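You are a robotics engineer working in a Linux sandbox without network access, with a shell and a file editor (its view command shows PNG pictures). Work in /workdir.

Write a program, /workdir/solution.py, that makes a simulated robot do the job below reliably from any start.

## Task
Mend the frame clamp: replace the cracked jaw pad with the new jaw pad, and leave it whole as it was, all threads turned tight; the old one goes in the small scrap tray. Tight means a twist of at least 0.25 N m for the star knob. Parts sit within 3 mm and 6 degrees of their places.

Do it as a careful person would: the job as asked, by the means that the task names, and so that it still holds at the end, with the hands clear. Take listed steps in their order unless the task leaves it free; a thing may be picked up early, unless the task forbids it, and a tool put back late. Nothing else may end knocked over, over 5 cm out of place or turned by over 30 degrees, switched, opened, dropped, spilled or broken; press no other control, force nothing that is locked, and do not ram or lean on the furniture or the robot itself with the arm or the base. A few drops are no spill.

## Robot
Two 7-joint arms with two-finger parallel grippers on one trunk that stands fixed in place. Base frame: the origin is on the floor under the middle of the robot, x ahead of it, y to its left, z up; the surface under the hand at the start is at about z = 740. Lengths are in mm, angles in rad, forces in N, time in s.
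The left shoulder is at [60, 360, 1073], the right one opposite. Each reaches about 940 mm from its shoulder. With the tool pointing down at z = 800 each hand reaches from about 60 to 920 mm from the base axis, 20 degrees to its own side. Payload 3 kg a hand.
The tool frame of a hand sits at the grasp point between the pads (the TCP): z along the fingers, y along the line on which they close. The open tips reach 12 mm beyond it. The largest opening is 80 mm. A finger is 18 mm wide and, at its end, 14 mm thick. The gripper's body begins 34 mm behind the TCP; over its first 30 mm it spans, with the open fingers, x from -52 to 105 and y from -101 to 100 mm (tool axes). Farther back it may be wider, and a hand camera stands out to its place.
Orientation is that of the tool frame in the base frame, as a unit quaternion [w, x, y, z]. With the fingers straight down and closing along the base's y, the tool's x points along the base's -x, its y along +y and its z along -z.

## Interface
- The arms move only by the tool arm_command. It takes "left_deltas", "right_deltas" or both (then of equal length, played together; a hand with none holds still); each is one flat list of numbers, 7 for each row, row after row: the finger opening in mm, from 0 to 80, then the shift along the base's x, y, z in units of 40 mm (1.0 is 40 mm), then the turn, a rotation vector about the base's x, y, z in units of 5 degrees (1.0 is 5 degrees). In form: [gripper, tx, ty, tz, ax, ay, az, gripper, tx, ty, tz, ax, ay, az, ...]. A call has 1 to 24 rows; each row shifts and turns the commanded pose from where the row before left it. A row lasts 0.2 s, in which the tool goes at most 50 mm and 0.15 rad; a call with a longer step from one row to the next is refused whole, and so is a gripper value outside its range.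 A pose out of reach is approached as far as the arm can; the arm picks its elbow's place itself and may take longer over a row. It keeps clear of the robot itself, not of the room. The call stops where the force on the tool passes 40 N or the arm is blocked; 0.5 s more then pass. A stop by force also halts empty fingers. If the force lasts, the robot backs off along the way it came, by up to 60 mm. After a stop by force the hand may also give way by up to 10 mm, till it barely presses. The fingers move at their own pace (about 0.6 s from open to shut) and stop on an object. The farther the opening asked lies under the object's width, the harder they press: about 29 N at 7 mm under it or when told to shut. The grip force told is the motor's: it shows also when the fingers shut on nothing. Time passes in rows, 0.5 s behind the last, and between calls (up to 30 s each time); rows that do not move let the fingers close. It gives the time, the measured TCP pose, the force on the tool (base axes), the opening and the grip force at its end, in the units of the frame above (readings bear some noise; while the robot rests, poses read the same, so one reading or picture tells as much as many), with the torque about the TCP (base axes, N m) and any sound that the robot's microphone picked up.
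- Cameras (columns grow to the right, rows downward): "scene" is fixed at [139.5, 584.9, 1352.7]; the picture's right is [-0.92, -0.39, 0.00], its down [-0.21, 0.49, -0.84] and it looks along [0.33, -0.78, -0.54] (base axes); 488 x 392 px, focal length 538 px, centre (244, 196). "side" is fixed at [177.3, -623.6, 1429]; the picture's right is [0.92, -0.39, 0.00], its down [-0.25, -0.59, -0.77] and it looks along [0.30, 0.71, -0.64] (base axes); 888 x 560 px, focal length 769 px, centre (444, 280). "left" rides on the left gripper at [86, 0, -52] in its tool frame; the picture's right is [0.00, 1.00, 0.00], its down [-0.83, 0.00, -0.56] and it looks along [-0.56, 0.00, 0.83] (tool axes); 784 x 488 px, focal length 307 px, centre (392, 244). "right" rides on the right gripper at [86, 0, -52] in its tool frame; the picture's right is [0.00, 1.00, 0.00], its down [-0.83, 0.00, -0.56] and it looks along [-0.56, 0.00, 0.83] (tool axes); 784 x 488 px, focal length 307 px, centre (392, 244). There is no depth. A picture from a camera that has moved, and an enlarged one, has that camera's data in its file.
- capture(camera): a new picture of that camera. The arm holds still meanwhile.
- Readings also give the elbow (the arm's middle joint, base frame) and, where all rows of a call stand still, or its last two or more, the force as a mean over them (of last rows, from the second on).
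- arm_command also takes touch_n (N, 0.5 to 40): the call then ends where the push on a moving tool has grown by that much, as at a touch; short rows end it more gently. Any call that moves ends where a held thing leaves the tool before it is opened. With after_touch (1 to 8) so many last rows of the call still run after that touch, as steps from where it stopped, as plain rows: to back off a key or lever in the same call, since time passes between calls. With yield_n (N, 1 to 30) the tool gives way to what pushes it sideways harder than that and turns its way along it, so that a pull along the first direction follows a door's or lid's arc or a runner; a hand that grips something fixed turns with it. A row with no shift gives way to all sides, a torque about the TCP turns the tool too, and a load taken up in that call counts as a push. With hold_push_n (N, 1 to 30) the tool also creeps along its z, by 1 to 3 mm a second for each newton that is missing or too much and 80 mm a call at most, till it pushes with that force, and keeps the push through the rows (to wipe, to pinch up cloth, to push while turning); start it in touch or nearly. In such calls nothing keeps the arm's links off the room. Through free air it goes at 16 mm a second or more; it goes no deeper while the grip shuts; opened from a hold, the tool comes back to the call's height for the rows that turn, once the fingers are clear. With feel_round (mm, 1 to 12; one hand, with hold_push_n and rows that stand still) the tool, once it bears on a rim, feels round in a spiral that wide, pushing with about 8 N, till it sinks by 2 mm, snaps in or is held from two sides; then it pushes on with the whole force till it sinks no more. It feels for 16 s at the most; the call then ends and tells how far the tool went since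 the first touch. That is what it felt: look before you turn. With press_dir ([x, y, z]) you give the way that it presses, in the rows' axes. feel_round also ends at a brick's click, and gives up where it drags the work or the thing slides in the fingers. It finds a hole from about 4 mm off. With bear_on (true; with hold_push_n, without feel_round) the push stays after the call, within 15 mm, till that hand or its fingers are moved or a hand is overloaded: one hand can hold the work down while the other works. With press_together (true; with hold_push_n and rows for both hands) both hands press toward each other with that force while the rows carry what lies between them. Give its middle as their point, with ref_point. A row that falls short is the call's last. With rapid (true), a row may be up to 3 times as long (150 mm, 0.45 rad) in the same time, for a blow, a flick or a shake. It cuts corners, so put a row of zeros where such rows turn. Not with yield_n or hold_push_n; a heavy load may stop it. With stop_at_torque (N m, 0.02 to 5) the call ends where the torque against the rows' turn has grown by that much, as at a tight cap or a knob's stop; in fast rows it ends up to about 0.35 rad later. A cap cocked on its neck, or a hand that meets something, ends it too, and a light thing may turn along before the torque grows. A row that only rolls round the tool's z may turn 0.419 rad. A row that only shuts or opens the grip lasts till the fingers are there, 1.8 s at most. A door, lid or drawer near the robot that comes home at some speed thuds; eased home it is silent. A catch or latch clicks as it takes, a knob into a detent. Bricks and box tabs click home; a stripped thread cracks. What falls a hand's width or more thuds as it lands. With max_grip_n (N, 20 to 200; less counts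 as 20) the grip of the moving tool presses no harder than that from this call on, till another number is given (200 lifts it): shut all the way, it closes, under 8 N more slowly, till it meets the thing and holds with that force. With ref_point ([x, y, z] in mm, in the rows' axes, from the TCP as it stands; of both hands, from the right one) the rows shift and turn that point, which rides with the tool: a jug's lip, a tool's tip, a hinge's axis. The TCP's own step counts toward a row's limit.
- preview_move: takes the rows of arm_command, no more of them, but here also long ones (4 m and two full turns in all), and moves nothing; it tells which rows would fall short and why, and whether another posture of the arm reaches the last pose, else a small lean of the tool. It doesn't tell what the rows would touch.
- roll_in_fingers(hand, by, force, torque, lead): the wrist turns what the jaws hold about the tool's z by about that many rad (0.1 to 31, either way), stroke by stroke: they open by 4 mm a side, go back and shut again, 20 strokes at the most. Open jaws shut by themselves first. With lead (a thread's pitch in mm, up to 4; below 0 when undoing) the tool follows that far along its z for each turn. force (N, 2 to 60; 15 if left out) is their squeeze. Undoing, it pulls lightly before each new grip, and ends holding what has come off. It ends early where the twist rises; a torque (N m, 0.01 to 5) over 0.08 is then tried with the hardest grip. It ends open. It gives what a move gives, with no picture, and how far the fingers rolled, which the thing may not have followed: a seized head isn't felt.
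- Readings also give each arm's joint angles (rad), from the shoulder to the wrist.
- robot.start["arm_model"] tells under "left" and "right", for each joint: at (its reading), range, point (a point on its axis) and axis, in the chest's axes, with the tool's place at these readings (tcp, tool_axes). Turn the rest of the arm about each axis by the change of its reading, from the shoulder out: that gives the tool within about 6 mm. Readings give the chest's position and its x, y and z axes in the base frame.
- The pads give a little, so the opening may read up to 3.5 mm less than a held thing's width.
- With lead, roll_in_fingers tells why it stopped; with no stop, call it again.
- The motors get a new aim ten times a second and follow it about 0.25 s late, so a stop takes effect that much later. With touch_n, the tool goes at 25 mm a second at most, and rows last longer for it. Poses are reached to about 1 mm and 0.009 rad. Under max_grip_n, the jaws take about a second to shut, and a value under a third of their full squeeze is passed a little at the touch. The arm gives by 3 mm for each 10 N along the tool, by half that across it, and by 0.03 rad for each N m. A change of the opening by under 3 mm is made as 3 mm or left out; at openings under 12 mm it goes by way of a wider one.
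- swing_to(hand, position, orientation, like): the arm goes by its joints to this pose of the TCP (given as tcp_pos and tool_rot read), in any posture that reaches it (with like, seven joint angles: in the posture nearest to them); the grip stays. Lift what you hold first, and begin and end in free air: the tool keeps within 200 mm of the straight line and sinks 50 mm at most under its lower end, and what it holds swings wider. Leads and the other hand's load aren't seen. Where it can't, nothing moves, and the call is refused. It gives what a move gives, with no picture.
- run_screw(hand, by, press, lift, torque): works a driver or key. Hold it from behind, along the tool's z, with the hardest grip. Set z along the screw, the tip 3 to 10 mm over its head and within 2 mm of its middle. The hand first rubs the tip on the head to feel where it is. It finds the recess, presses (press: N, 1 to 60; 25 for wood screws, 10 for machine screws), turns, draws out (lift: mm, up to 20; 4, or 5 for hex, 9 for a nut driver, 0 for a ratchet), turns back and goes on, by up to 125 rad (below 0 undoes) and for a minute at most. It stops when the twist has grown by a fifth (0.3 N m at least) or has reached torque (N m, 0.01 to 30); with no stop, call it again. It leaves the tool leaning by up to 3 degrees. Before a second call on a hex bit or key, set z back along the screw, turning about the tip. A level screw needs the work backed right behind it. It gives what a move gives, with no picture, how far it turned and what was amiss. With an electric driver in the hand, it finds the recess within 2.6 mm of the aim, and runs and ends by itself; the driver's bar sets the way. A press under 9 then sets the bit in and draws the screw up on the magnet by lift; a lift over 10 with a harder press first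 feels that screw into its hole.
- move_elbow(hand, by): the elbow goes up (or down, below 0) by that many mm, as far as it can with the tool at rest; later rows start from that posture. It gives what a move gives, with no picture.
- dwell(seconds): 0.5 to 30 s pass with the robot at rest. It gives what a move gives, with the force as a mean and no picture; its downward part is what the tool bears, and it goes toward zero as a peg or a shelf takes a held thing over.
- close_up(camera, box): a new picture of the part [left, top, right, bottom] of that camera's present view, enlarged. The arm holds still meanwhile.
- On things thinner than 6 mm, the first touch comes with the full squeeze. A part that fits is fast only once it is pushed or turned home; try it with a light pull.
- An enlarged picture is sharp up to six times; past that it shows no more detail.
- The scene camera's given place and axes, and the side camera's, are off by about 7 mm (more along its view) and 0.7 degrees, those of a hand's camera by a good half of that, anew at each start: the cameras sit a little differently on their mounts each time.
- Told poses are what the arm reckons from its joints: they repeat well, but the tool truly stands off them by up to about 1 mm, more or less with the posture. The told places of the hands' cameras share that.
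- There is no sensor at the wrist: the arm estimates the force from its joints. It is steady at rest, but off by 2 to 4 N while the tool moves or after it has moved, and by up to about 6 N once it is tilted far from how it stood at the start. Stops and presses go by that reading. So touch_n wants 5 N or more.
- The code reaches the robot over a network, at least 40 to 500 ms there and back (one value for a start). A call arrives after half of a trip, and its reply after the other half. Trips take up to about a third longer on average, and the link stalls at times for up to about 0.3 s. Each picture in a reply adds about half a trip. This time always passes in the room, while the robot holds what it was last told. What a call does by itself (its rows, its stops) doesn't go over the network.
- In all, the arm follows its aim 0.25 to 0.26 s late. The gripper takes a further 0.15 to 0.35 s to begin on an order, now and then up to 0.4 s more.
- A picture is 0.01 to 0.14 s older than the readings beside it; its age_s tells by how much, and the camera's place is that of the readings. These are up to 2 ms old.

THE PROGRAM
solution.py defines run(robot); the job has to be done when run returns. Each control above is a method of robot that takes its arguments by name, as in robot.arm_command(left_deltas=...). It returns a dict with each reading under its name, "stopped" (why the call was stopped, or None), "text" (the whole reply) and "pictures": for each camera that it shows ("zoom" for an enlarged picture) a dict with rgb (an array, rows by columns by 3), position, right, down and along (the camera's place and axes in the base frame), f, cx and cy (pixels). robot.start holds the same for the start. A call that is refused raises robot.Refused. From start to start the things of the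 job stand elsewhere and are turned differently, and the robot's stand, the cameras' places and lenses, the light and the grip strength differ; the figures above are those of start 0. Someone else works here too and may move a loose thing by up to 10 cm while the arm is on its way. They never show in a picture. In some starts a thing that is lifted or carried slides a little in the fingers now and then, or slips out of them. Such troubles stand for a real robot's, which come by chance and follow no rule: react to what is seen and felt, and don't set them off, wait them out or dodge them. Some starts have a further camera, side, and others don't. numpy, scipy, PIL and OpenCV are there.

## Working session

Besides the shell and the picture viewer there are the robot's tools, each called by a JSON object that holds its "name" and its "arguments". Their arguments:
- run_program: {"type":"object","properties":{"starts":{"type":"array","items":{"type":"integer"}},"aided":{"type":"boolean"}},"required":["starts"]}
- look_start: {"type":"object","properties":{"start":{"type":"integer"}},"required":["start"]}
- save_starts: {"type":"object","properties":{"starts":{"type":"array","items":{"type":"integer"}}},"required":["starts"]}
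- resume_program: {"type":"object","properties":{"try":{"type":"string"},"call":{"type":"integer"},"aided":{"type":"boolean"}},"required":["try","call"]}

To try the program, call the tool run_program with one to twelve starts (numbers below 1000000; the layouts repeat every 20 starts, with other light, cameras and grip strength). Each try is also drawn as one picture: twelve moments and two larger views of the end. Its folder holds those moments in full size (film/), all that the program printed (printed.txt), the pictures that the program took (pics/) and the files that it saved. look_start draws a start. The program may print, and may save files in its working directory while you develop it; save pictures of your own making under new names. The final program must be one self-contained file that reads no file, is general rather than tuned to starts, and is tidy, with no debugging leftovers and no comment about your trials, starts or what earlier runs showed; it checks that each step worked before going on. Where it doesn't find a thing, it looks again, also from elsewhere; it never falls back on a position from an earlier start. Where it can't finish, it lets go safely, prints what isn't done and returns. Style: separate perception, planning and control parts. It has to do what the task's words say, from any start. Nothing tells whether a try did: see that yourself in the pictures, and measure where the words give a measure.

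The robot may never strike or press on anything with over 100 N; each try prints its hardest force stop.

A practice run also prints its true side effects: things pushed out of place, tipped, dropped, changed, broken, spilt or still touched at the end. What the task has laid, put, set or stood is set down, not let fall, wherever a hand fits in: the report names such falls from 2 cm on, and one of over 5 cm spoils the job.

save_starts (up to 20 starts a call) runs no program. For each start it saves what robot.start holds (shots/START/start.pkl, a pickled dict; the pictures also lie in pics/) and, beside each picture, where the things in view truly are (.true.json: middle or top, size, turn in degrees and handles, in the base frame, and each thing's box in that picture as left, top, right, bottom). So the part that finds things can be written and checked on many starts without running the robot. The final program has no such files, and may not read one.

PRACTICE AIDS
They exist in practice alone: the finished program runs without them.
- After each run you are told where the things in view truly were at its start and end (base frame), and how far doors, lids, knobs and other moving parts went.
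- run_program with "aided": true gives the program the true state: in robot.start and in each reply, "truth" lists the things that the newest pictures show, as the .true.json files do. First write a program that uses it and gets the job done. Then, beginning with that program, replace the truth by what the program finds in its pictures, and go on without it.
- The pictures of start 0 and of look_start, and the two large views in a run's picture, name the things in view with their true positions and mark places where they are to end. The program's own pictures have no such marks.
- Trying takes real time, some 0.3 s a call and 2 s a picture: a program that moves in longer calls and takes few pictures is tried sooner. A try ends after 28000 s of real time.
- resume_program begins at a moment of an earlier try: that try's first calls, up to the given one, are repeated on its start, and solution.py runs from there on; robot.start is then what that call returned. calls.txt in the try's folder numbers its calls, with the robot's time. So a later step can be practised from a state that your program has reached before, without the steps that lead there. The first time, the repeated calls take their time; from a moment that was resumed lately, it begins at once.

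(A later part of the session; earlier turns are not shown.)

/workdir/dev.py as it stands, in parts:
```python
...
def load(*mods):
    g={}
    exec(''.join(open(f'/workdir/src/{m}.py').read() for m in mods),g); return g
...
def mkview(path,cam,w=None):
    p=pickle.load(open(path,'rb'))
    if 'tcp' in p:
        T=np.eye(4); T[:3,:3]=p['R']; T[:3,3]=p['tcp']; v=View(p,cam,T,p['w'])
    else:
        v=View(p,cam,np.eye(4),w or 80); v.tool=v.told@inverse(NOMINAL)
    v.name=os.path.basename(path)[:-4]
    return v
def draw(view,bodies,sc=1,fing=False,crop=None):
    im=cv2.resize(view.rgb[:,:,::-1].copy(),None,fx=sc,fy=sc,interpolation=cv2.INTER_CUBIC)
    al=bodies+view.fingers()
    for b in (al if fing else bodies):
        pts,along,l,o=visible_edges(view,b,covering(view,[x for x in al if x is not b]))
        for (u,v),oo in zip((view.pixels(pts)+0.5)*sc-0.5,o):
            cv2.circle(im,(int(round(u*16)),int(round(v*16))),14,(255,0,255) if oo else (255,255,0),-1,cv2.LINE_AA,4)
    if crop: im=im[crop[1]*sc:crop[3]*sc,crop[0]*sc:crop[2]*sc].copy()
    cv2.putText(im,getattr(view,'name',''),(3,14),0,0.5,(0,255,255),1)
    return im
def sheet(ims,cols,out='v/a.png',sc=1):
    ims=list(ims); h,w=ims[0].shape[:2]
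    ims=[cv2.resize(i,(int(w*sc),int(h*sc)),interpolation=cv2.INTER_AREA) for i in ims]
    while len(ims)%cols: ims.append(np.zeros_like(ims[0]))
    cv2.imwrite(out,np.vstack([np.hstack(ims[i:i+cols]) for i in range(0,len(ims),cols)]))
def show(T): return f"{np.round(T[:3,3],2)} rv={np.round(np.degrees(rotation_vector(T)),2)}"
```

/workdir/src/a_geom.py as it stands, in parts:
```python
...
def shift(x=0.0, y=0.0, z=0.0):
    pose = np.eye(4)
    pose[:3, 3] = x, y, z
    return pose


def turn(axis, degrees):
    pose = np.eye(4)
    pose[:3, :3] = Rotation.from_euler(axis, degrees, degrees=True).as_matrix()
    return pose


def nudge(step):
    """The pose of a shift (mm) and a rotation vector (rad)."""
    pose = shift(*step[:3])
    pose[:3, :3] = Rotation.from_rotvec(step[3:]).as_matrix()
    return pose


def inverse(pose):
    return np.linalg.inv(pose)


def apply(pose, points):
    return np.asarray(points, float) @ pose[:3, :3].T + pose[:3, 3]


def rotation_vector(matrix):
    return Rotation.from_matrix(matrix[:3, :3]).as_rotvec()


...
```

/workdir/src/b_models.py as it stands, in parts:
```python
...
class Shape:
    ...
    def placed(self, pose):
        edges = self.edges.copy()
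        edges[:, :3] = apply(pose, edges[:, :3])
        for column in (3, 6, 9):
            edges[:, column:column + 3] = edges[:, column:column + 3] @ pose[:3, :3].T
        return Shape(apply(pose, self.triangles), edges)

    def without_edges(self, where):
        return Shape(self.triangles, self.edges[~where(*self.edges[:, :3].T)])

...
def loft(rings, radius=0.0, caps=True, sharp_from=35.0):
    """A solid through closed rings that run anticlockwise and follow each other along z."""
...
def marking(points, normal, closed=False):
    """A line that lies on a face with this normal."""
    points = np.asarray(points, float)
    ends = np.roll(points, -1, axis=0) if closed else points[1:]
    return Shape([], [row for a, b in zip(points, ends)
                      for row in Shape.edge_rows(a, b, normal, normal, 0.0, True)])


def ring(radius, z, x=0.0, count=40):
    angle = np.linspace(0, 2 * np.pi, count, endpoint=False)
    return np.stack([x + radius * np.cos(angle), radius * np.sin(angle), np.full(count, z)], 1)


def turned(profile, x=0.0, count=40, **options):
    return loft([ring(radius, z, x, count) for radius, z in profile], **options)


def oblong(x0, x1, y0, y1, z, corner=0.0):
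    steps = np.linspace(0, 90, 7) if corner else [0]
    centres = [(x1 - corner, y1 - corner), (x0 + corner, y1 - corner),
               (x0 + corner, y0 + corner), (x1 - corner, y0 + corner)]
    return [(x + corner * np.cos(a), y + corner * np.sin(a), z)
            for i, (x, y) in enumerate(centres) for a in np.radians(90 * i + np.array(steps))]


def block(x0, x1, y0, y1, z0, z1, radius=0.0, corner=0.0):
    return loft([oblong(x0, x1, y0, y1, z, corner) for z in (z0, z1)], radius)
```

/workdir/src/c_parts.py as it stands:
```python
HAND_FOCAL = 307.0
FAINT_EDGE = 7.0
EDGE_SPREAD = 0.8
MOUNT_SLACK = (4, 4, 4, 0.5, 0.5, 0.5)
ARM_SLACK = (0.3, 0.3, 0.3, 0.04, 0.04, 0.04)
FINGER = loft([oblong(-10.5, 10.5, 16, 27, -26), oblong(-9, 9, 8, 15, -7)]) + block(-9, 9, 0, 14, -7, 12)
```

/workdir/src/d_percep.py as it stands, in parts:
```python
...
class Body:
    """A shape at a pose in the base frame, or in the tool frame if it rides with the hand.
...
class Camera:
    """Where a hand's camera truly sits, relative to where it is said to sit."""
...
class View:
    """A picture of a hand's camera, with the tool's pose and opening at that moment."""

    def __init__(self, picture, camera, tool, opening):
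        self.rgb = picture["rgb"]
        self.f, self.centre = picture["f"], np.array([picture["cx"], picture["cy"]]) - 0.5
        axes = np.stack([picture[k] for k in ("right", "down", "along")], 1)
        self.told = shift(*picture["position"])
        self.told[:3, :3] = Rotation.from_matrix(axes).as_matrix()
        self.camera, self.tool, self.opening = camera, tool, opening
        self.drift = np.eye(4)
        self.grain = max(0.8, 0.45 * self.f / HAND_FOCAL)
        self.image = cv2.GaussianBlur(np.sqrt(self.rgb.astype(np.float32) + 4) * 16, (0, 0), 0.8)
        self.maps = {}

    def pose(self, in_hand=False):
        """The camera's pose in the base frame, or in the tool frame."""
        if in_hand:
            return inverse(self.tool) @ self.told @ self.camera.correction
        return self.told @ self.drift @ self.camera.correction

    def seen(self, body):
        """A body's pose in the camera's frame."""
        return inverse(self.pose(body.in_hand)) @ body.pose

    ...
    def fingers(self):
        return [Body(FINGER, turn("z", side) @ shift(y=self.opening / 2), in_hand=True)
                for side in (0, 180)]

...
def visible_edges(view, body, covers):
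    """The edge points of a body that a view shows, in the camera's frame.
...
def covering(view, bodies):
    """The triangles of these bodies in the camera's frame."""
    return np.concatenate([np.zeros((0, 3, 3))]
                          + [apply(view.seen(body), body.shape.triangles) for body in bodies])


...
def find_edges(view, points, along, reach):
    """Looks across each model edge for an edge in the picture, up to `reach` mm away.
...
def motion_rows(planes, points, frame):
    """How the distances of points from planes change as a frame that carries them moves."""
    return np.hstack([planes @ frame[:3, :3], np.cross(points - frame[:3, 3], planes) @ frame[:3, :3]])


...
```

```bash
cd /workdir; cat > shapes_p.py <<'E'
from dev import *
P0=dict(k_r=23,k_a=2,k_hub=10,k_z1=9,k_s1=.78,k_z2=11.5,k_s2=.92,k_z3=15,k_z4=25,k_s5=.9,k_h=28,
 w_r=15,w_i=5.3,w_h=6,
 j_x0=-49,j_x1=77,j_w=22,j_h=18,j_c=8,j_g=-34,j_r0=5,j_r1=5.5,j_gx=50,j_gw=14,j_gd=4,
 p_l=22,p_w=20,p_h=30,p_g=14,p_s=2.5,p_d=7.5,p_r=0.8,
 b_x0=-45,b_x1=77,b_w=25,b_h=20,b_r=2,b_px=50,b_pl=23,b_pw=21,b_t=4,b_ph=28,b_c0=12,b_c1=9,b_ch=52,b_g=-34,b_s=4,b_sh=86,b_st=3,b_gs=4.5,b_gh=68,b_hr=13,b_hz=19,b_hx=-131,
 f_x=9,f_y=9.3,f_z0=-6,f_z1=12,f_yb=8)
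def knob(p):
    a=np.linspace(0,2*np.pi,60,endpoint=False); r=p['k_r']+p['k_a']*np.cos(5*a)
    R=lambda s,z:np.stack([s*r*np.cos(a),s*r*np.sin(a),np.full(60,z)],1)
    return loft([R(p['k_s1'],p['k_z1']),R(p['k_s2'],p['k_z2']),R(1,p['k_z3']),R(1,p['k_z4']),R(p['k_s5'],p['k_h'])],sharp_from=45)+turned([(p['k_hub'],0),(p['k_hub'],p['k_z1'])])
def washer(p):
    return turned([(p['w_r'],0),(p['w_r'],p['w_h']),(p['w_i'],p['w_h']),(p['w_i'],0),(p['w_r'],0)],caps=False,radius=0.5)
def jaw(p):
    s=block(p['j_x0'],p['j_x1'],-p['j_w'],p['j_w'],0,p['j_h'],corner=p['j_c']).without_edges(lambda x,y,z:(z<1)&(abs(x-p['j_gx'])<14.5))
    for x,r in ((0,p['j_r0']),(p['j_g'],p['j_r1'])):
        s=s+marking(ring(r,p['j_h'],x,20),(0,0,1),True)
    t=np.linspace(-1,1,11)
    for sg in (-1,1): s=s+marking(np.stack([p['j_gx']+p['j_gw']*t,0*t+sg*p['j_w'],p['j_gd']*(1-t*t)],1),(0,sg,0))
    return s
def pad(p):
    t=np.linspace(1,-1,9); l,h,g=p['p_l'],p['p_h'],p['p_g']
    prof=[(-l,0),(l,0),(l,h),(g,h)]+[(g*u,h-p['p_s']-(p['p_d']-p['p_s'])*(1-u*u)) for u in t]+[(-g,h),(-l,h)]
    return loft([[(x,z,y) for x,z in prof] for y in (-p['p_w'],p['p_w'])],p['p_r']).placed(turn('x',90))
def base(p):
    s=block(p['b_x0'],p['b_x1'],-p['b_w'],p['b_w'],0,p['b_h'],p['b_r']).without_edges(lambda x,y,z:(z<9))
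    px,l,w,t=p['b_px'],p['b_pl'],p['b_pw'],p['b_t']
    o=lambda z:oblong(px-l-t,px+l+t,-w-t,w+t,z); i=lambda z:oblong(px-l,px+l,-w,w,z)
    s=s+loft([o(p['b_h']),o(p['b_ph']),i(p['b_ph']),i(p['b_h']),o(p['b_h'])],0.8,caps=False)
    s=s+turned([(p['b_c0'],p['b_h']),(p['b_c0'],p['b_ch'])],count=24)+turned([(p['b_c1'],p['b_h']),(p['b_c1'],p['b_ch'])],p['b_g'],count=24)
    s=s+turned([(p['b_s'],p['b_ch']),(p['b_s'],p['b_sh']-3),(p['b_st'],p['b_sh'])],count=16)+turned([(p['b_gs'],p['b_ch']),(p['b_gs'],p['b_gh']-3),(p['b_st'],p['b_gh'])],p['b_g'],count=16)
    s=s+turned([(p['b_hr'],p['b_hx']),(p['b_hr'],p['b_x0']-1)],count=24).placed(shift(z=p['b_hz'])@turn('y',90))
    return s
def gauge(p):
    x,y,z0,z1,yb=[p[k] for k in ('f_x','f_y','f_z0','f_z1','f_yb')]
    n=np.array([1.,0,0]); m=np.array([0,0,-1.])
    return (marking([(x,y,z0+1),(x,y,z1-3)],n)+marking([(x,1.5,z1),(x,y-1,z1)],n)+marking([(x,1.5,z0),(x,y-1.5,z0)],n)
        +marking([(-x,1.5,z0),(-x,yb-1,z0)],m)+marking([(-x+1,yb,z0),(x-1,yb,z0)],m))
MK=dict(k=knob,w=washer,j=jaw,p=pad,b=base,f=gauge)
E
cat > t3.py <<'E'
from shapes_p import *
cam=Camera(); cam.correction=shift(-1.5,0,0)
S={k:f(P0) for k,f in MK.items()}
T=shift(490,-30.5,749)@turn('z',90)
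B=[Body(S['b'],T),Body(S['j'],T@shift(z=52)),Body(S['w'],T@shift(z=70)),Body(S['k'],T@shift(z=76)@turn('z',90)),Body(S['p'],T@shift(50,0,20))]
V=[mkview(f'runs/009_start0/c{y}.pkl',cam) for y in (-100,-45,0,45,100)]+[mkview(f'runs/002_start0/{n}_z.pkl',cam) for n in ('obl','top','low')]
for b in B: b.slack=(1,1,1,0.01,0.01,2)
import time; t=time.time()
fit(V,B,(4,3,2,1.5,1,0.6),gauges=[[] for v in V]); print(time.time()-t)
for b in B: print(show(b.pose),round(b.support,2))
print(show(cam.correction)); 
for v in V: print(v.name,show(v.drift))
sheet([draw(V[i],B) for i in (0,3,6,7)],2)
E
python3 t3.py
```

```text
1.0728163719177246
[489.75 -30.43 749.67] rv=[-0.    0.   90.34] 0.5
[489.67 -31.13 799.8 ] rv=[ 0.   -0.   89.74] 0.74
[491.85 -31.03 819.09] rv=[-0.    0.   89.98] 0.51
[489.64 -30.95 822.99] rv=[  -0.      0.   -179.85] 0.47
[490.13  19.49 769.18] rv=[-0.    0.   89.35] 0.75
[-0.29  0.42  8.19] rv=[-0.01 -0.56  0.4 ]
c-100 [ 0.02 -0.12 -0.31] rv=[0.01 0.   0.  ]
c-45 [-0.2   0.08 -0.25] rv=[-0.   -0.01  0.  ]
c0 [-0.18 -0.15  0.07] rv=[ 0.02 -0.01  0.02]
c45 [ 0.18 -0.19  0.03] rv=[ 0.02  0.02 -0.  ]
c100 [ 0.23  0.26 -0.04] rv=[-0.01  0.01 -0.01]
obl_z [ 0.04 -0.03  0.08] rv=[ 0.01 -0.    0.02]
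top_z [-0.12  0.08 -0.05] rv=[-0.03 -0.01 -0.03]
low_z [0.04 0.08 0.51] rv=[-0.01  0.   -0.  ]
```

View /workdir/v/a.png

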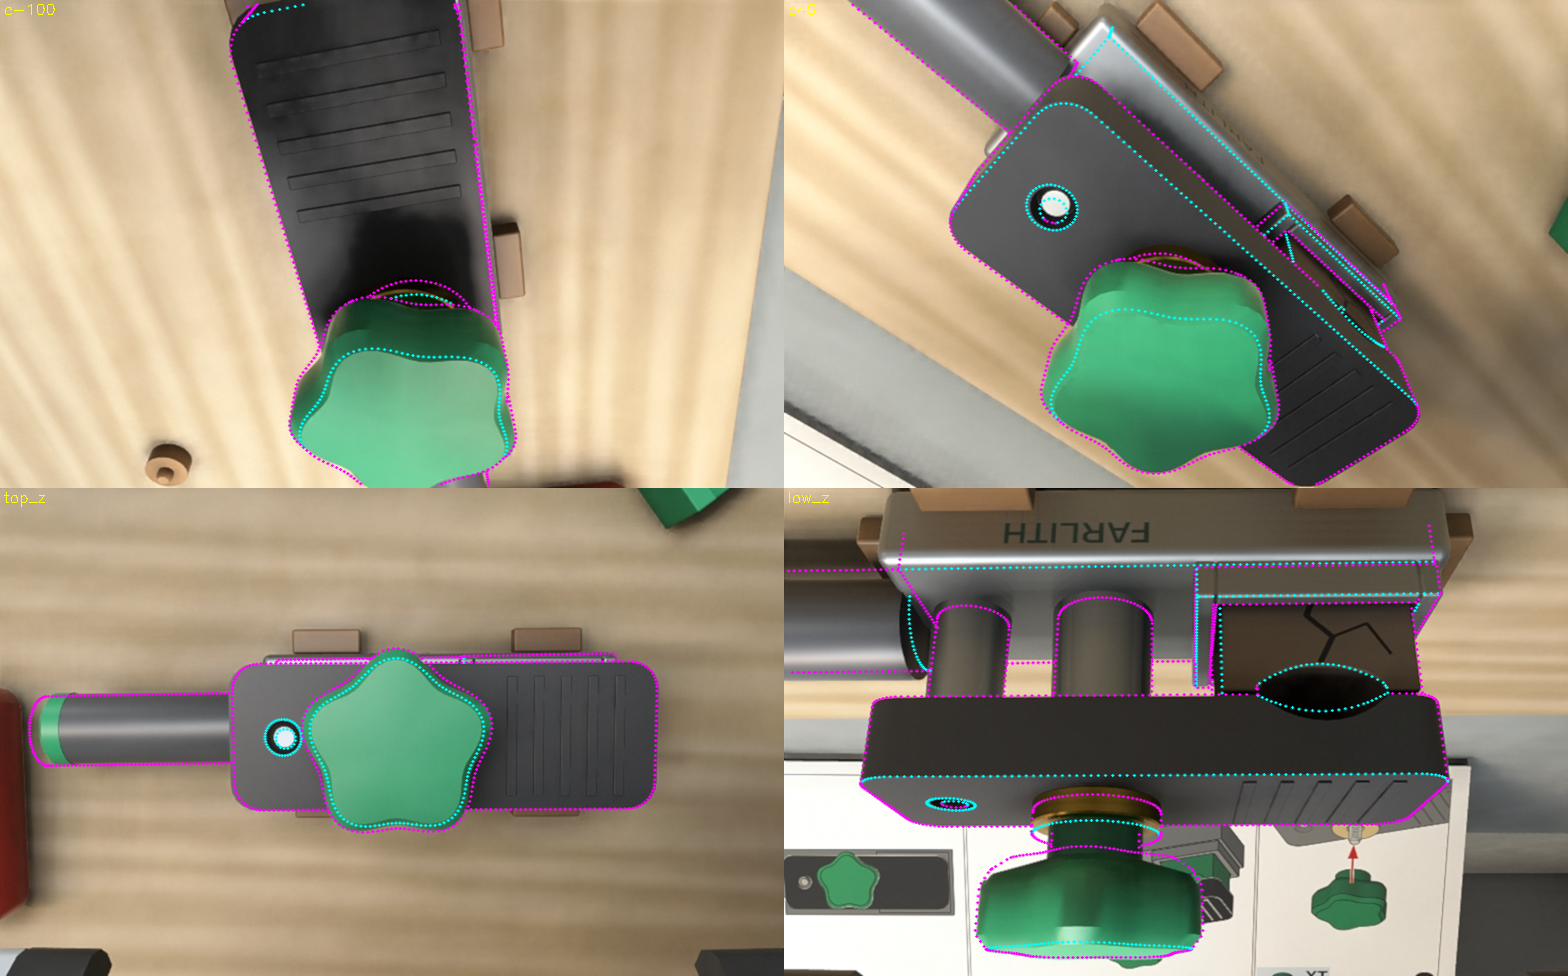

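```bash
cd /workdir; cat > ba.py <<'E'
from shapes_p import *
from scipy.spatial import cKDTree
import json
def bundle(groups,P,fixed,reaches,cams,psig=1.5):
    names=[k for k in P if k not in fixed and any(b.kind==k[0] for _,B in groups for b in B)]
    unk=[(b,'pose',b.slack) for _,B in groups for b in B if b.slack is not None]+[(c,'correction',(6,6,8,.7,.7,.7)) for c in cams]
    unk+=[(v,'drift',(0.2,0.2,0.2,0.03,0.03,0.03)) for V,_ in groups for v in V]
    col={id(o):6*i for i,(o,_,_) in enumerate(unk)}; n0=6*len(unk)
    sig=np.concatenate([[*s[:3],*np.radians(s[3:])] for _,_,s in unk]+[[psig]*len(names)])
    for i,k in enumerate(names):
        if k in('k_s1','k_s2','k_s5'): sig[n0+i]=0.1
    st=1/np.maximum(sig,1e-5)**2; trav=np.zeros(len(sig))
    for reach in reaches:
        S={k:f(P) for k,f in MK.items()}; D={k:MK[k[0]]({**P,k:P[k]+1e-3}) for k in names}
        N=np.diag(st); g=-st*trav; tot=[]
        for V,B in groups:
            for b in B: b.shape=S[b.kind]
            for v in V:
                for b in B:
                    cov=covering(v,[x for x in B+(v.fingers() if b.kind!='f' else []) if x is not b])
                    pts,al,ln,ol=visible_edges(v,b,cov)
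                    if len(pts)<3: continue
                    pl,cl=find_edges(v,pts,al,reach); miss=dot(pl,pts)
                    rows=np.zeros((len(pts),len(sig)))
                    for o,fr,sg in [(b,v.seen(b),1),(v.camera,np.eye(4),-1)]+([] if b.in_hand else [(v,np.eye(4),-1)]):
                        if id(o) in col: rows[:,col[id(o)]:][:,:6]=sg*motion_rows(pl,pts,fr)
                    for i,k in enumerate(names):
                        if k[0]!=b.kind: continue
                        q=visible_edges(v,Body(D[k],b.pose,in_hand=b.in_hand),np.zeros((0,3,3)))[0]
                        d,j=cKDTree(q).query(pts); rows[:,n0+i]=np.where(d<0.05,dot(pl,q[j]-pts)/1e-3,0)
                    w=ln*np.where(ol,1,.5)*cl/(1+(miss/(0.35*reach))**2)/0.8**2
                    N+=rows.T@(rows*w[:,None]); g-=rows.T@(w*miss); tot.append(miss[cl>.5])
        step=np.linalg.solve(N,g); trav+=step
        for o,n,_ in unk: setattr(o,n,getattr(o,n)@nudge(step[col[id(o)]:][:6]))
        for i,k in enumerate(names): P[k]+=step[n0+i]
    print('median miss',np.median(abs(np.concatenate(tot))))
    sd=np.sqrt(np.diag(np.linalg.inv(N)))
    print(' '.join(f'{k}={P[k]:.2f}({sd[n0+i]:.2f})' for i,k in enumerate(names)))
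    S={k:f(P) for k,f in MK.items()}
    for V,B in groups:
        for b in B: b.shape=S[b.kind]
def mk(kind,pose,slack,in_hand=False):
    b=Body(None,pose,slack,in_hand); b.kind=kind; return b
E
cat > t4.py <<'E'
from ba import *
cam=Camera(); cam.correction=shift(-0.3,0.4,7.5)@turn('y',-0.5)@turn('z',0.4)
P={k:v+0.0013*(i%7+1) for i,(k,v) in enumerate(P0.items())}
P.update(k_z1=10.5,k_s1=.6,k_z2=13,k_s2=.9,k_z3=16,b_x0=-48.1,b_x1=78.1,b_w=26.1,b_r=2.5,j_gd=5.5,b_hx=-129.1,b_gh=67,b_hz=21)
T=shift(489.8,-30.6,749)@turn('z',90); F=(1,1,0.15,0.01,0.01,2)
r9=lambda n:mkview(f'runs/009_start0/{n}.pkl',cam); r6=lambda n:mkview(f'runs/006_start0/{n}.pkl',cam); r7=lambda n:mkview(f'runs/007_start0/{n}.pkl',cam)
G=[([r9(f'c{y}') for y in (-100,-45,0,45,100)]+[mkview(f'runs/002_start0/{n}_z.pkl',cam) for n in ('obl','top','low')],
   [mk('b',T,F),mk('j',T@shift(z=52),F),mk('w',T@shift(z=70),F),mk('k',T@shift(z=76)@turn('z',90),F),mk('p',T@shift(50,0,20),F)]),
  ([r6('low_'+c) for c in 'abcd'],[mk('b',T,F),mk('p',T@shift(50,0,20),F)]),
  ([r7('emp_'+c) for c in 'abd'],[mk('b',T,F)]),
  ([r6('knob_a')],[mk('k',shift(400,180.5,749)@turn('z',-90),F)]),
  ([r6('washer_a')],[mk('w',shift(370,-30,749),F)]),
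  ([r6('jaw_a')],[mk('j',shift(500,170,749)@turn('z',88)@shift(-14),F)]),
  ([mkview('runs/003_start0/pad_z.pkl',cam),r9('f80')],[mk('p',shift(386,81,749)@turn('z',-54),F)]),
]
H=(2,1,2,1,3,3); UP=turn('y',180)
G+=[([r7('k_over')],[mk('k',shift(0,1.5,17.5)@UP@turn('z',-90),H,True)]),
    ([r7('new_over')],[mk('p',shift(0,0,23)@UP,H,True)]),
    ([r6('washer_held')],[mk('w',shift(0,0,13)@UP,H,True)]),
    ([r7('jaw_over')],[mk('j',shift(0,0,14)@UP@shift(-14),H,True)])]
fixed='k_h w_h j_h p_h b_h b_ch b_sh p_r b_r'.split()
bundle(G,P,fixed,(2.5,2.5,2,2,1.5,1.5,1,1,0.7,0.7,0.5,0.5),[cam],1.0)
print(show(cam.correction))
for V,B in G:
    for b in B: print(b.kind,show(b.pose))
pickle.dump((P,cam.correction),open('P1.pkl','wb'))
sheet([draw(G[g][0][i],G[g][1]) for g,i in ((0,7),(1,0),(2,0),(6,0),(7,0),(8,0))],2)
E
time python3 t4.py
```

```text
median miss 0.08257704424615131
k_r=22.46(0.07) k_a=2.47(0.04) k_hub=10.82(0.16) k_z1=10.52(0.75) k_s1=0.60(0.10) k_z2=11.88(0.24) k_s2=0.92(0.01) k_z3=15.04(0.21) k_z4=24.84(0.17) k_s5=0.88(0.00) w_r=14.84(0.08) w_i=5.22(0.16) j_x0=-49.86(0.28) j_x1=77.65(0.30) j_w=21.88(0.05) j_c=8.11(0.17) j_g=-33.90(0.29) j_r0=4.67(0.21) j_r1=5.15(0.09) j_gx=50.77(0.46) j_gw=14.10(0.54) j_gd=5.87(0.27) p_l=21.90(0.06) p_w=19.85(0.06) p_g=13.79(0.06) p_s=0.48(0.13) p_d=6.24(0.26) b_x0=-49.00(0.12) b_x1=77.59(0.45) b_w=24.93(0.05) b_px=50.67(0.12) b_pl=23.53(0.06) b_pw=20.71(0.05) b_t=3.76(0.05) b_ph=29.51(0.10) b_c0=12.46(0.06) b_c1=9.50(0.06) b_g=-33.98(0.10) b_s=3.96(0.06) b_st=3.13(0.11) b_gs=4.45(0.09) b_gh=67.87(0.29) b_hr=12.92(0.05) b_hz=23.71(0.16) b_hx=-125.52(0.38)
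[-0.63  2.19  6.99] rv=[ 0.29 -0.38  0.28]
b [489.65 -30.55 748.9 ] rv=[-0.  0. 90.]
j [489.91 -30.73 801.08] rv=[-0.    0.   89.88]
w [489.92 -30.72 819.04] rv=[ 0.    0.   89.95]
k [489.88 -30.7  824.98] rv=[  0.     0.   179.91]
p [490.1   20.17 769.02] rv=[ 0.    0.   90.11]
b [489.55 -29.95 748.94] rv=[ 0.   -0.   90.08]
p [490.35  20.53 769.  ] rv=[ 0.   -0.   89.85]
b [489.66 -29.91 748.88] rv=[-0.   -0.   89.99]
k [399.59 180.78 748.96] rv=[ -0.     0.   -90.17]
w [370.74 -29.77 749.01] rv=[-0.    0.   -0.01]
j [499.31 156.68 749.03] rv=[-0.   -0.   88.34]
p [385.71  81.   748.96] rv=[ -0.    -0.   -54.12]
k [ 0.5   2.19 17.73] rv=[ 127.67 -126.5    -0.34]
p [-1.78 -1.23 24.29] rv=[  0.19 179.69  -0.44]
w [-0.74  0.4  12.93] rv=[ 5.0000e-02 -1.7895e+02 -1.1000e-01]
j [13.54  1.11 16.93] rv=[-3.4000e-01  1.7979e+02  1.7000e-01]
real	0m28.509s
user	0m43.807s
sys	0m0.144s
```

View /workdir/v/a.png

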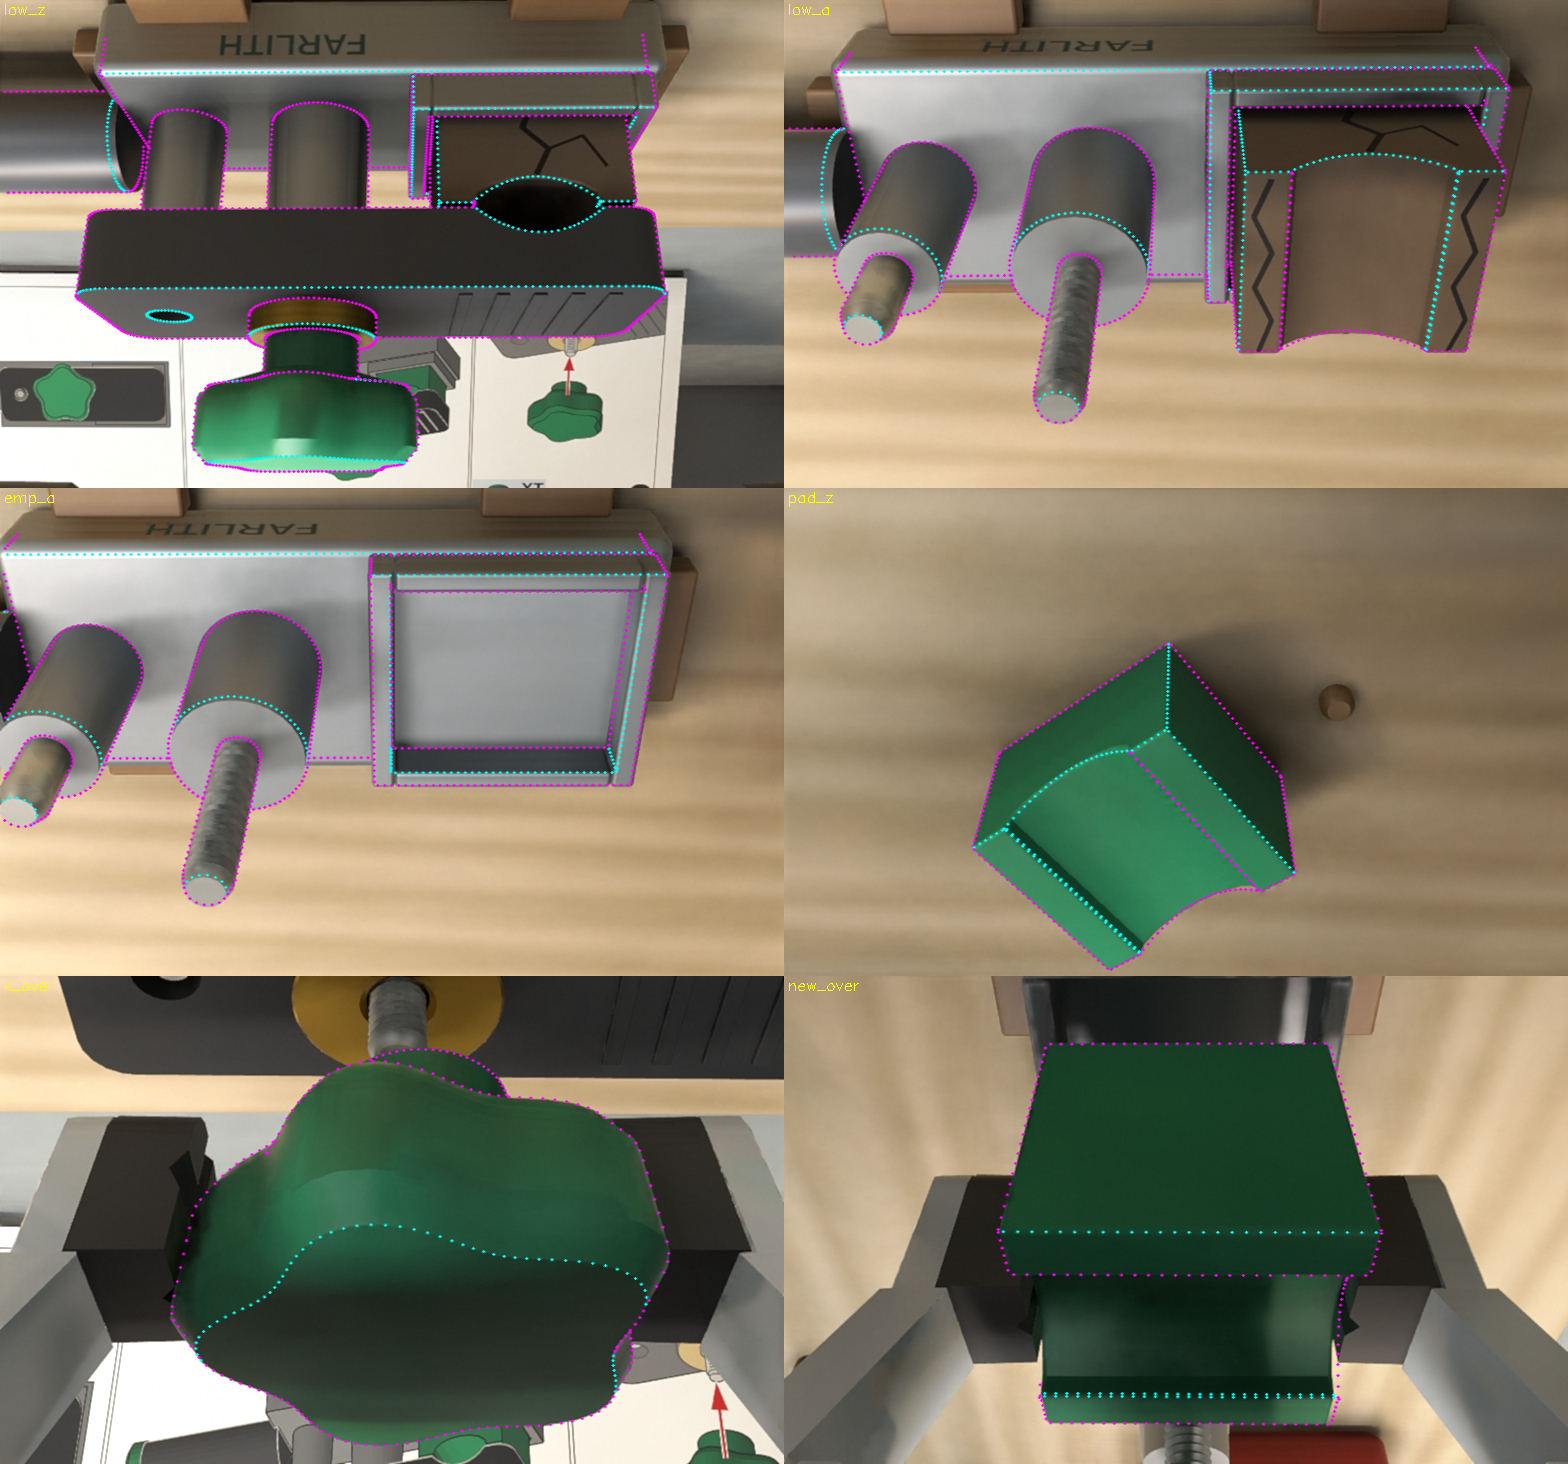

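```bash
cd /workdir; cat > t5.py <<'E'
from dev import *
cam=Camera(); M=[]
for s in range(20):
    st=pickle.load(open(f'shots/{s}/start.pkl','rb'))
    for h in ('left','right'):
        q=st[h+'_tool_rot']; T=shift(*st[h+'_tcp_pos']); T[:3,:3]=Rotation.from_quat(q[1:]+q[:1]).as_matrix()
        m=View(st['pictures'][h],cam,T,80).pose(True); M.append([*m[:3,3],*np.degrees(rotation_vector(inverse(turn('z',90))@m))])
M=np.array(M); print(M.mean(0),M.std(0))
E
python3 t5.py
python3 - <<'E'
import re
s=open('/workdir/src/d_percep.py').read()
s=s.replace('''    """A picture of a hand's camera, with the tool's pose and opening at that moment."""

    def __init__(self, picture, camera, tool, opening):''','''    """A picture of a hand's camera, with the fingers' opening at that moment."""

    def __init__(self, picture, camera, opening):''')
s=s.replace("self.camera, self.tool, self.opening = camera, tool, opening","self.camera, self.opening, self.tool = camera, opening, self.told @ inverse(MOUNT)")
s=s.replace("return inverse(self.tool) @ self.told @ self.camera.correction","return MOUNT @ self.camera.correction")
open('/workdir/src/d_percep.py','w').write(s)
s=open('/workdir/dev.py').read()
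a=s.index("    if 'tcp' in p:"); b=s.index("    v.name=")
s=s[:a]+"    v=View(p,cam,p.get('w',80))\n"+s[b:]
open('/workdir/dev.py','w').write(s)
E
echo 'MOUNT = shift(86.2, 0, -51.6) @ turn("z", 90) @ turn("x", -34.19)' >> src/c_parts.py
cat > t6.py <<'E'
from ba import *
cam=Camera(); P,cam.correction=pickle.load(open('P1.pkl','rb'))
V=[mkview(f'runs/009_start0/{n}.pkl',cam) for n in ('f80','f50','f20','f0','fz')]
print([v.opening for v in V], show(V[0].tool))
G=[([v],[mk('f',turn('z',0)@shift(y=v.opening/2),None,True),mk('f',np.diag([1,-1,1,1.])@shift(y=v.opening/2),None,True)]) for v in V]
for V_,B in G:
    for b in B: b.shape=gauge(P)
sheet([draw(v[0],B,crop=(0,100,784,488)) for v,B in G[1:]],2)
E
sed -i 's/    al=bodies+view.fingers()/    al=bodies+([] if getattr(bodies[0],"kind","")=="f" else view.fingers())/' dev.py; python3 t6.py
```

```text
[ 8.64206005e+01 -1.72479036e-01 -5.15534662e+01 -3.42200102e+01
 -9.17663920e-03  4.39739401e-03] [0.41364689 0.39762966 0.1564344  0.05940909 0.04943048 0.05781528]
[79.9, 50.0, 20.1, 0.0, 20.1] [328.69 130.27 900.08] rv=[ 1.0000e-02 -1.7999e+02  7.0000e-02]
```

View /workdir/v/a.png

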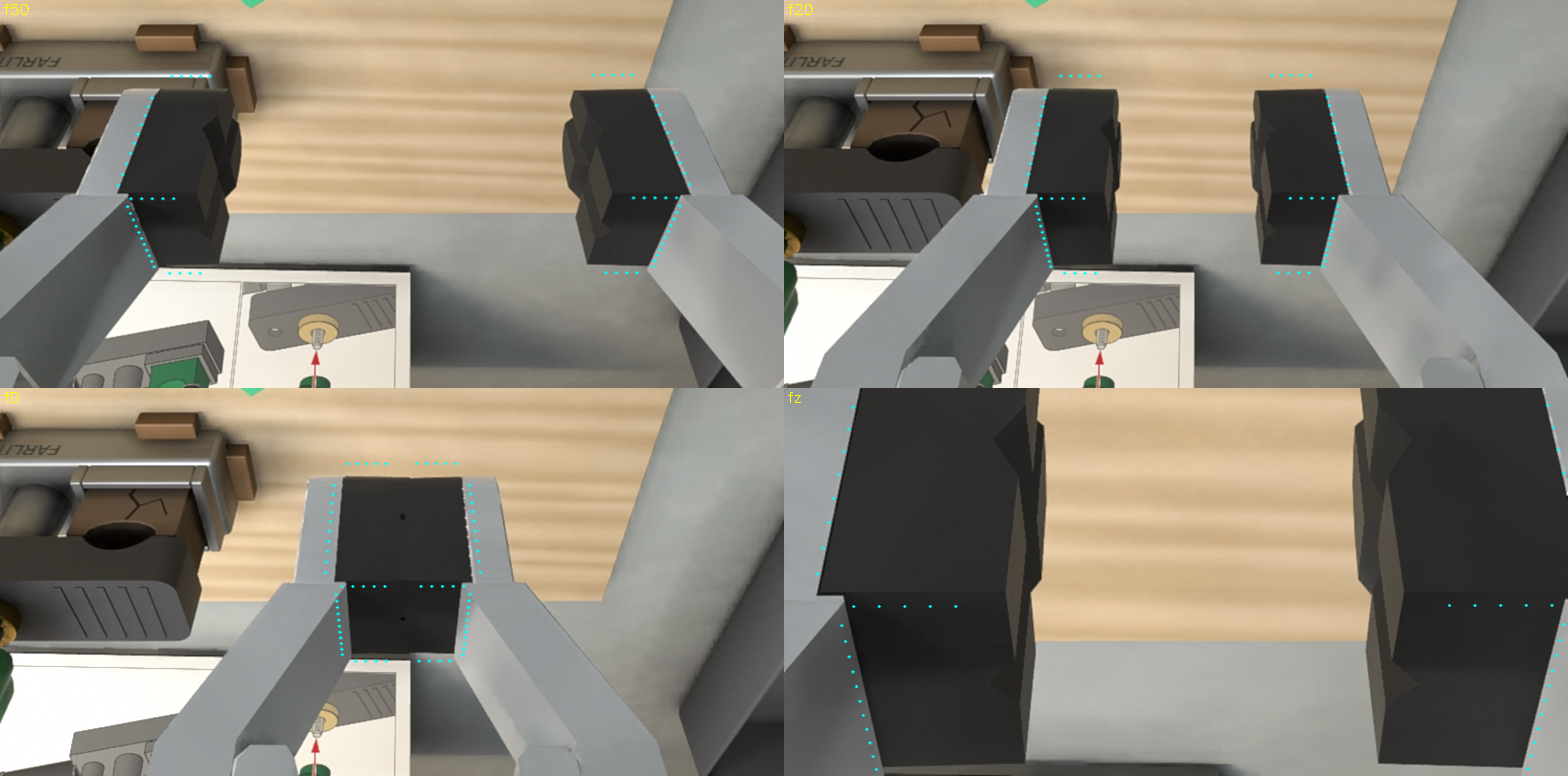

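```bash
cd /workdir; sed -i 's/^MOUNT = .*/MOUNT = shift(86.4, 0, -51.55) @ turn("z", 90) @ turn("x", -34.22)/' src/c_parts.py
python3 - <<'E'
s=open('shapes_p.py').read()
a=s.index('def gauge'); b=s.index('MK=')
s=s[:a]+'''def gauge(p):
    x,y,z0,z1,yb,xb=[p[k] for k in ('f_x','f_y','f_z0','f_z1','f_yb','f_xb')]
    n=np.array([1.,0,0]); m=np.array([0,0,-1.])
    return (marking([(x,y,z0+1),(x,y,z1-2)],n)+marking([(x,1.5,z1),(x,y-1,z1)],n)+marking([(x,2,z0),(x,y-1.5,z0)],n)
        +marking([(xb,1.5,z0),(xb,yb-1,z0)],m)+marking([(xb+1,yb,z0),(x-1,yb,z0)],m))
'''+s[b:]
open('shapes_p.py','w').write(s)
s=open('t4.py').read()
s=s.replace("T=shift(489.8","P=pickle.load(open('P1.pkl','rb'))[0]; cam.correction=pickle.load(open('P1.pkl','rb'))[1]; P.update(f_xb=-8.5,f_x=9.001,f_z0=-5.301,f_z1=9.7,b_px=51,b_pl=23.01,b_pw=21.01,b_t=4.01,b_ph=29.7,j_gx=51,p_s=1.5,k_z1=11.9,k_s1=.5,k_z2=12.01)\nT=shift(489.8")
s=s.replace("fixed='k_h","""for n in ('f80','f50','f20','fz'):
    v=r9(n); G.append(([v],[mk('f',shift(y=v.opening/2),None,True),mk('f',np.diag([1,-1,1,1.])@shift(y=v.opening/2),None,True)]))
fixed='b_px j_gx k_z1 k_s1 k_h""").replace("(2.5,2.5,2,2,1.5,1.5,1,1,0.7,0.7,0.5,0.5)","(1.5,1.5,1,1,1,0.7,0.7,0.5,0.5)").replace("pickle.dump((P,cam.correction),open('P1.pkl'","pickle.dump((P,cam.correction),open('P2.pkl'")
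s=s.replace("((0,7),(1,0),(2,0),(6,0),(7,0),(8,0))","((2,2),(9,0),(10,0),(13,0))").replace("    for b in B: print","    for b in B:\n        if b.kind!='f': print")
open('t4b.py','w').write(s)
E
python3 t4b.py
```

```text
median miss 0.07969932833384119
k_r=22.49(0.06) k_a=2.48(0.04) k_hub=10.88(0.16) k_z2=11.80(0.24) k_s2=0.92(0.01) k_z3=14.95(0.20) k_z4=24.85(0.17) k_s5=0.88(0.00) w_r=14.90(0.07) w_i=5.24(0.16) j_x0=-49.96(0.24) j_x1=77.84(0.24) j_w=21.93(0.04) j_c=8.14(0.17) j_g=-33.97(0.25) j_r0=4.67(0.20) j_r1=5.16(0.09) j_gw=14.10(0.53) j_gd=5.88(0.27) p_l=21.94(0.05) p_w=19.94(0.05) p_g=13.65(0.07) p_s=2.69(0.18) p_d=5.74(0.23) b_x0=-48.90(0.12) b_x1=77.55(0.35) b_w=24.98(0.04) b_pl=23.64(0.05) b_pw=20.78(0.04) b_t=3.75(0.05) b_ph=29.55(0.10) b_c0=12.52(0.05) b_c1=9.54(0.06) b_g=-33.90(0.10) b_s=3.99(0.06) b_st=3.14(0.11) b_gs=4.46(0.09) b_gh=68.03(0.28) b_hr=12.93(0.04) b_hz=23.85(0.15) b_hx=-124.96(0.32) f_x=9.04(0.49) f_y=9.23(0.24) f_z0=-5.38(0.31) f_z1=9.61(0.44) f_yb=8.08(0.25) f_xb=-8.47(0.65)
[-0.81  2.14  6.63] rv=[ 0.28 -0.32  0.23]
b [489.63 -30.74 748.86] rv=[-0.    0.   90.04]
j [489.91 -30.73 801.08] rv=[-0.    0.   89.95]
w [489.88 -30.7  819.04] rv=[ 0.    0.   89.96]
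k [489.89 -30.71 825.04] rv=[  0.     0.   179.98]
p [490.07  20.25 769.04] rv=[ 0.    0.   90.15]
b [489.57 -30.13 748.9 ] rv=[-0.    0.   90.14]
p [490.33  20.5  769.04] rv=[ 0.   -0.   89.96]
b [489.72 -30.12 748.84] rv=[-0.    0.   90.06]
k [399.58 180.76 748.96] rv=[ -0.    0.  -90.1]
w [370.73 -29.79 749.01] rv=[ 0.    0.   -0.01]
j [499.31 156.65 749.03] rv=[-0.  -0.  88.4]
p [385.82  80.98 748.93] rv=[  0.    -0.   -53.96]
k [ 0.16  1.98 17.77] rv=[ 127.59 -126.51   -0.4 ]
p [-2.41 -0.13 23.99] rv=[-1.1900e+00  1.7944e+02  1.2000e-01]
w [-0.41 -0.09 12.6 ] rv=[ 1.0000e-01 -1.7888e+02 -1.0000e-02]
j [ 1.367e+01 -1.000e-02  1.674e+01] rv=[ 3.0000e-02 -1.7996e+02  6.0000e-02]
```

View /workdir/v/a.png

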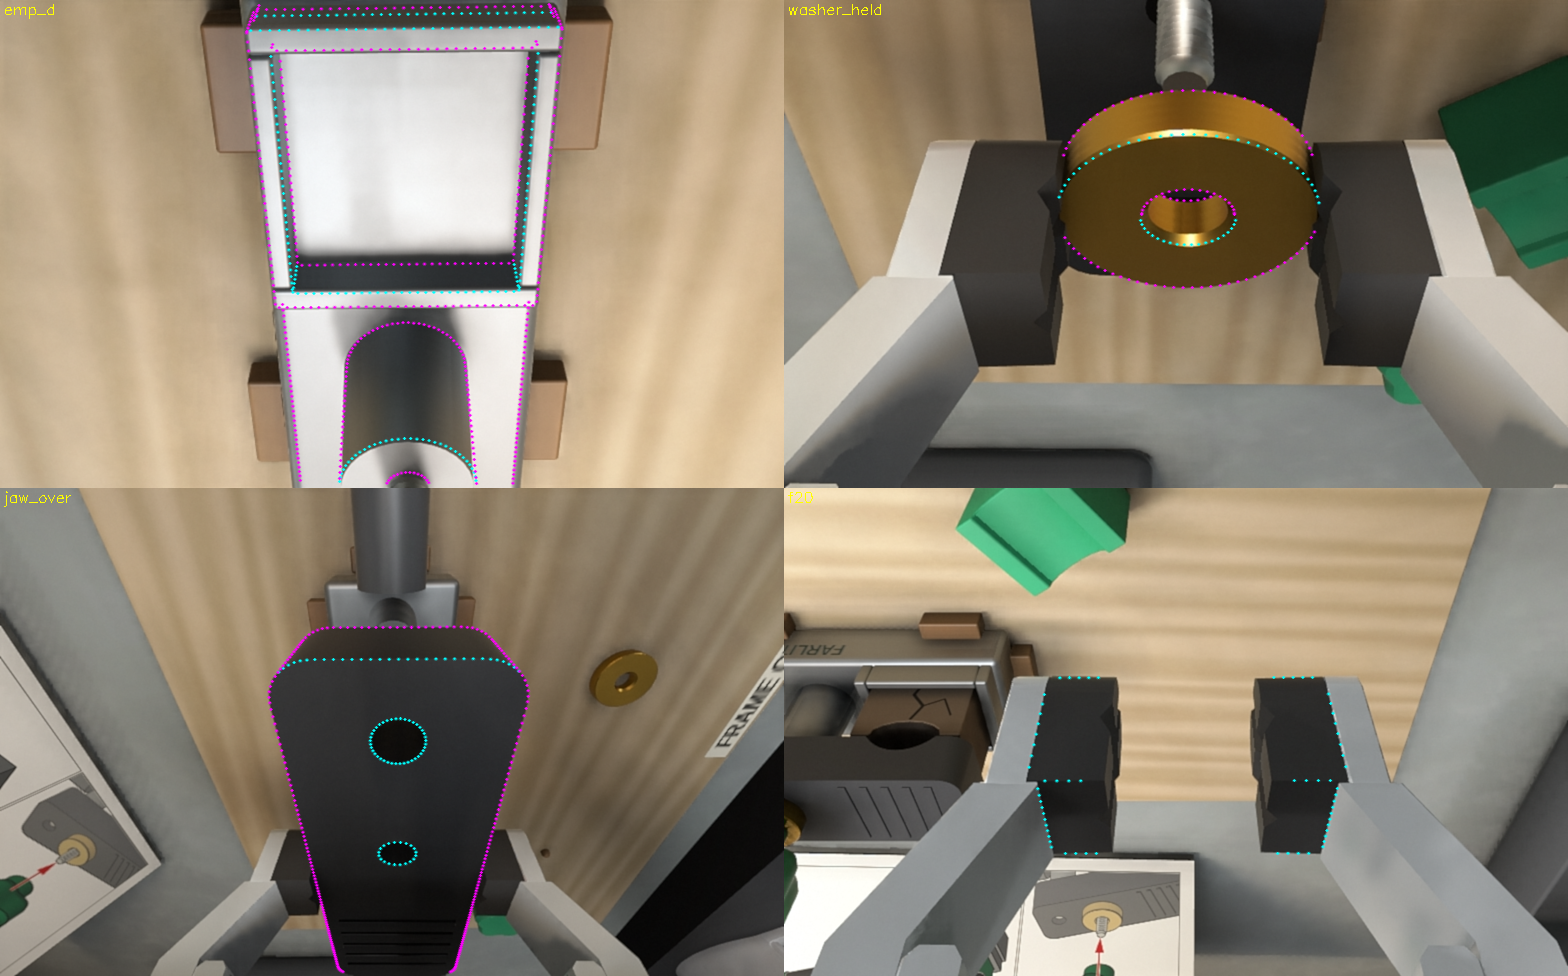

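```bash
cd /workdir; cat > t7.py <<'E'
from ba import *
cam=Camera(); P,cam.correction=pickle.load(open('P2.pkl','rb')); UP=turn('y',180)
ims=[]
for n in ('new_held','new_over','new_in','old_held'):
  for w in (19.95,19.5,19.05):
    v=mkview(f'runs/007_start0/{n}.pkl',cam)
    b=Body(pad({**P,'p_w':w}),shift(-1,0,23)@UP,(3,.3,3,.5,3,.5),True)
    s=fit([v],[b],(2,1.5,1,.6,.5)); m=dot(s[0][3],apply(v.seen(b),s[0][2]))
    print(n,w,show(b.pose),round(b.support,2),round(np.median(abs(m)),3),show(v.tool@b.pose))
    if n=='new_held' and w!=19.5: ims.append(draw(v,[b]))
sheet(ims,2)
E
python3 t7.py
```

```text
new_held 19.95 [-3.02  0.1  24.27] rv=[-4.0000e-02  1.7918e+02  6.0000e-02] 0.86 0.052 [387.55  78.75 828.11] rv=[ -0.5   -0.8  -53.97]
new_held 19.5 [-1.52  0.04 23.6 ] rv=[-2.100e-01  1.796e+02  4.000e-02] 0.89 0.061 [386.61  79.93 828.78] rv=[ -0.29  -0.42 -54.07]
new_held 19.05 [3.00e-02 2.00e-02 2.29e+01] rv=[ 2.1000e-01 -1.7999e+02 -2.0000e-02] 0.89 0.069 [385.68  81.17 829.48] rv=[-9.000e-02 -4.000e-02 -5.407e+01]
new_over 19.95 [-2.55  0.08 24.05] rv=[-1.6000e-01  1.7942e+02 -9.0000e-02] 0.84 0.124 [489.14  17.86 787.8 ] rv=[ -0.23  -0.68 -89.94]
new_over 19.5 [-1.8   0.07 23.65] rv=[-2.600e-01  1.797e+02 -1.300e-01] 0.89 0.081 [489.12  18.6  788.2 ] rv=[ 2.000e-02 -4.700e-01 -9.001e+01]
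new_over 19.05 [-0.03  0.05 22.87] rv=[ 2.3000e-01 -1.7988e+02  1.1000e-01] 0.76 0.085 [489.09  20.37 788.97] rv=[  0.34  -0.14 -89.99]
new_in 19.95 [-2.32  0.09 23.96] rv=[-5.000e-02  1.795e+02 -0.000e+00] 0.83 0.128 [489.39  17.64 776.52] rv=[ -0.2   -0.52 -89.88]
new_in 19.5 [-1.73  0.06 23.63] rv=[-2.6000e-01  1.7977e+02 -5.0000e-02] 0.9 0.088 [489.36  18.23 776.85] rv=[ 4.000e-02 -3.200e-01 -9.001e+01]
new_in 19.05 [-0.24  0.03 22.96] rv=[ 1.9000e-01 -1.7986e+02  7.0000e-02] 0.75 0.103 [489.32  19.72 777.52] rv=[ 3.300e-01 -5.000e-02 -8.997e+01]
old_held 19.95 [-1.01  0.07 23.37] rv=[4.0000e-02 1.7928e+02 2.5000e-01] 0.83 0.074 [489.6   19.13 858.36] rv=[ -0.72  -0.6  -89.7 ]
old_held 19.5 [4.500e-01 2.000e-02 2.272e+01] rv=[-1.300e-01  1.797e+02  1.900e-01] 0.85 0.083 [489.54  20.6  859.  ] rv=[ -0.35  -0.3  -89.81]
old_held 19.05 [ 1.960e+00 -2.000e-02  2.203e+01] rv=[ 1.6000e-01 -1.7991e+02 -1.5000e-01] 0.85 0.085 [489.5   22.11 859.7 ] rv=[-3.000e-02 -2.000e-02 -8.983e+01]
```

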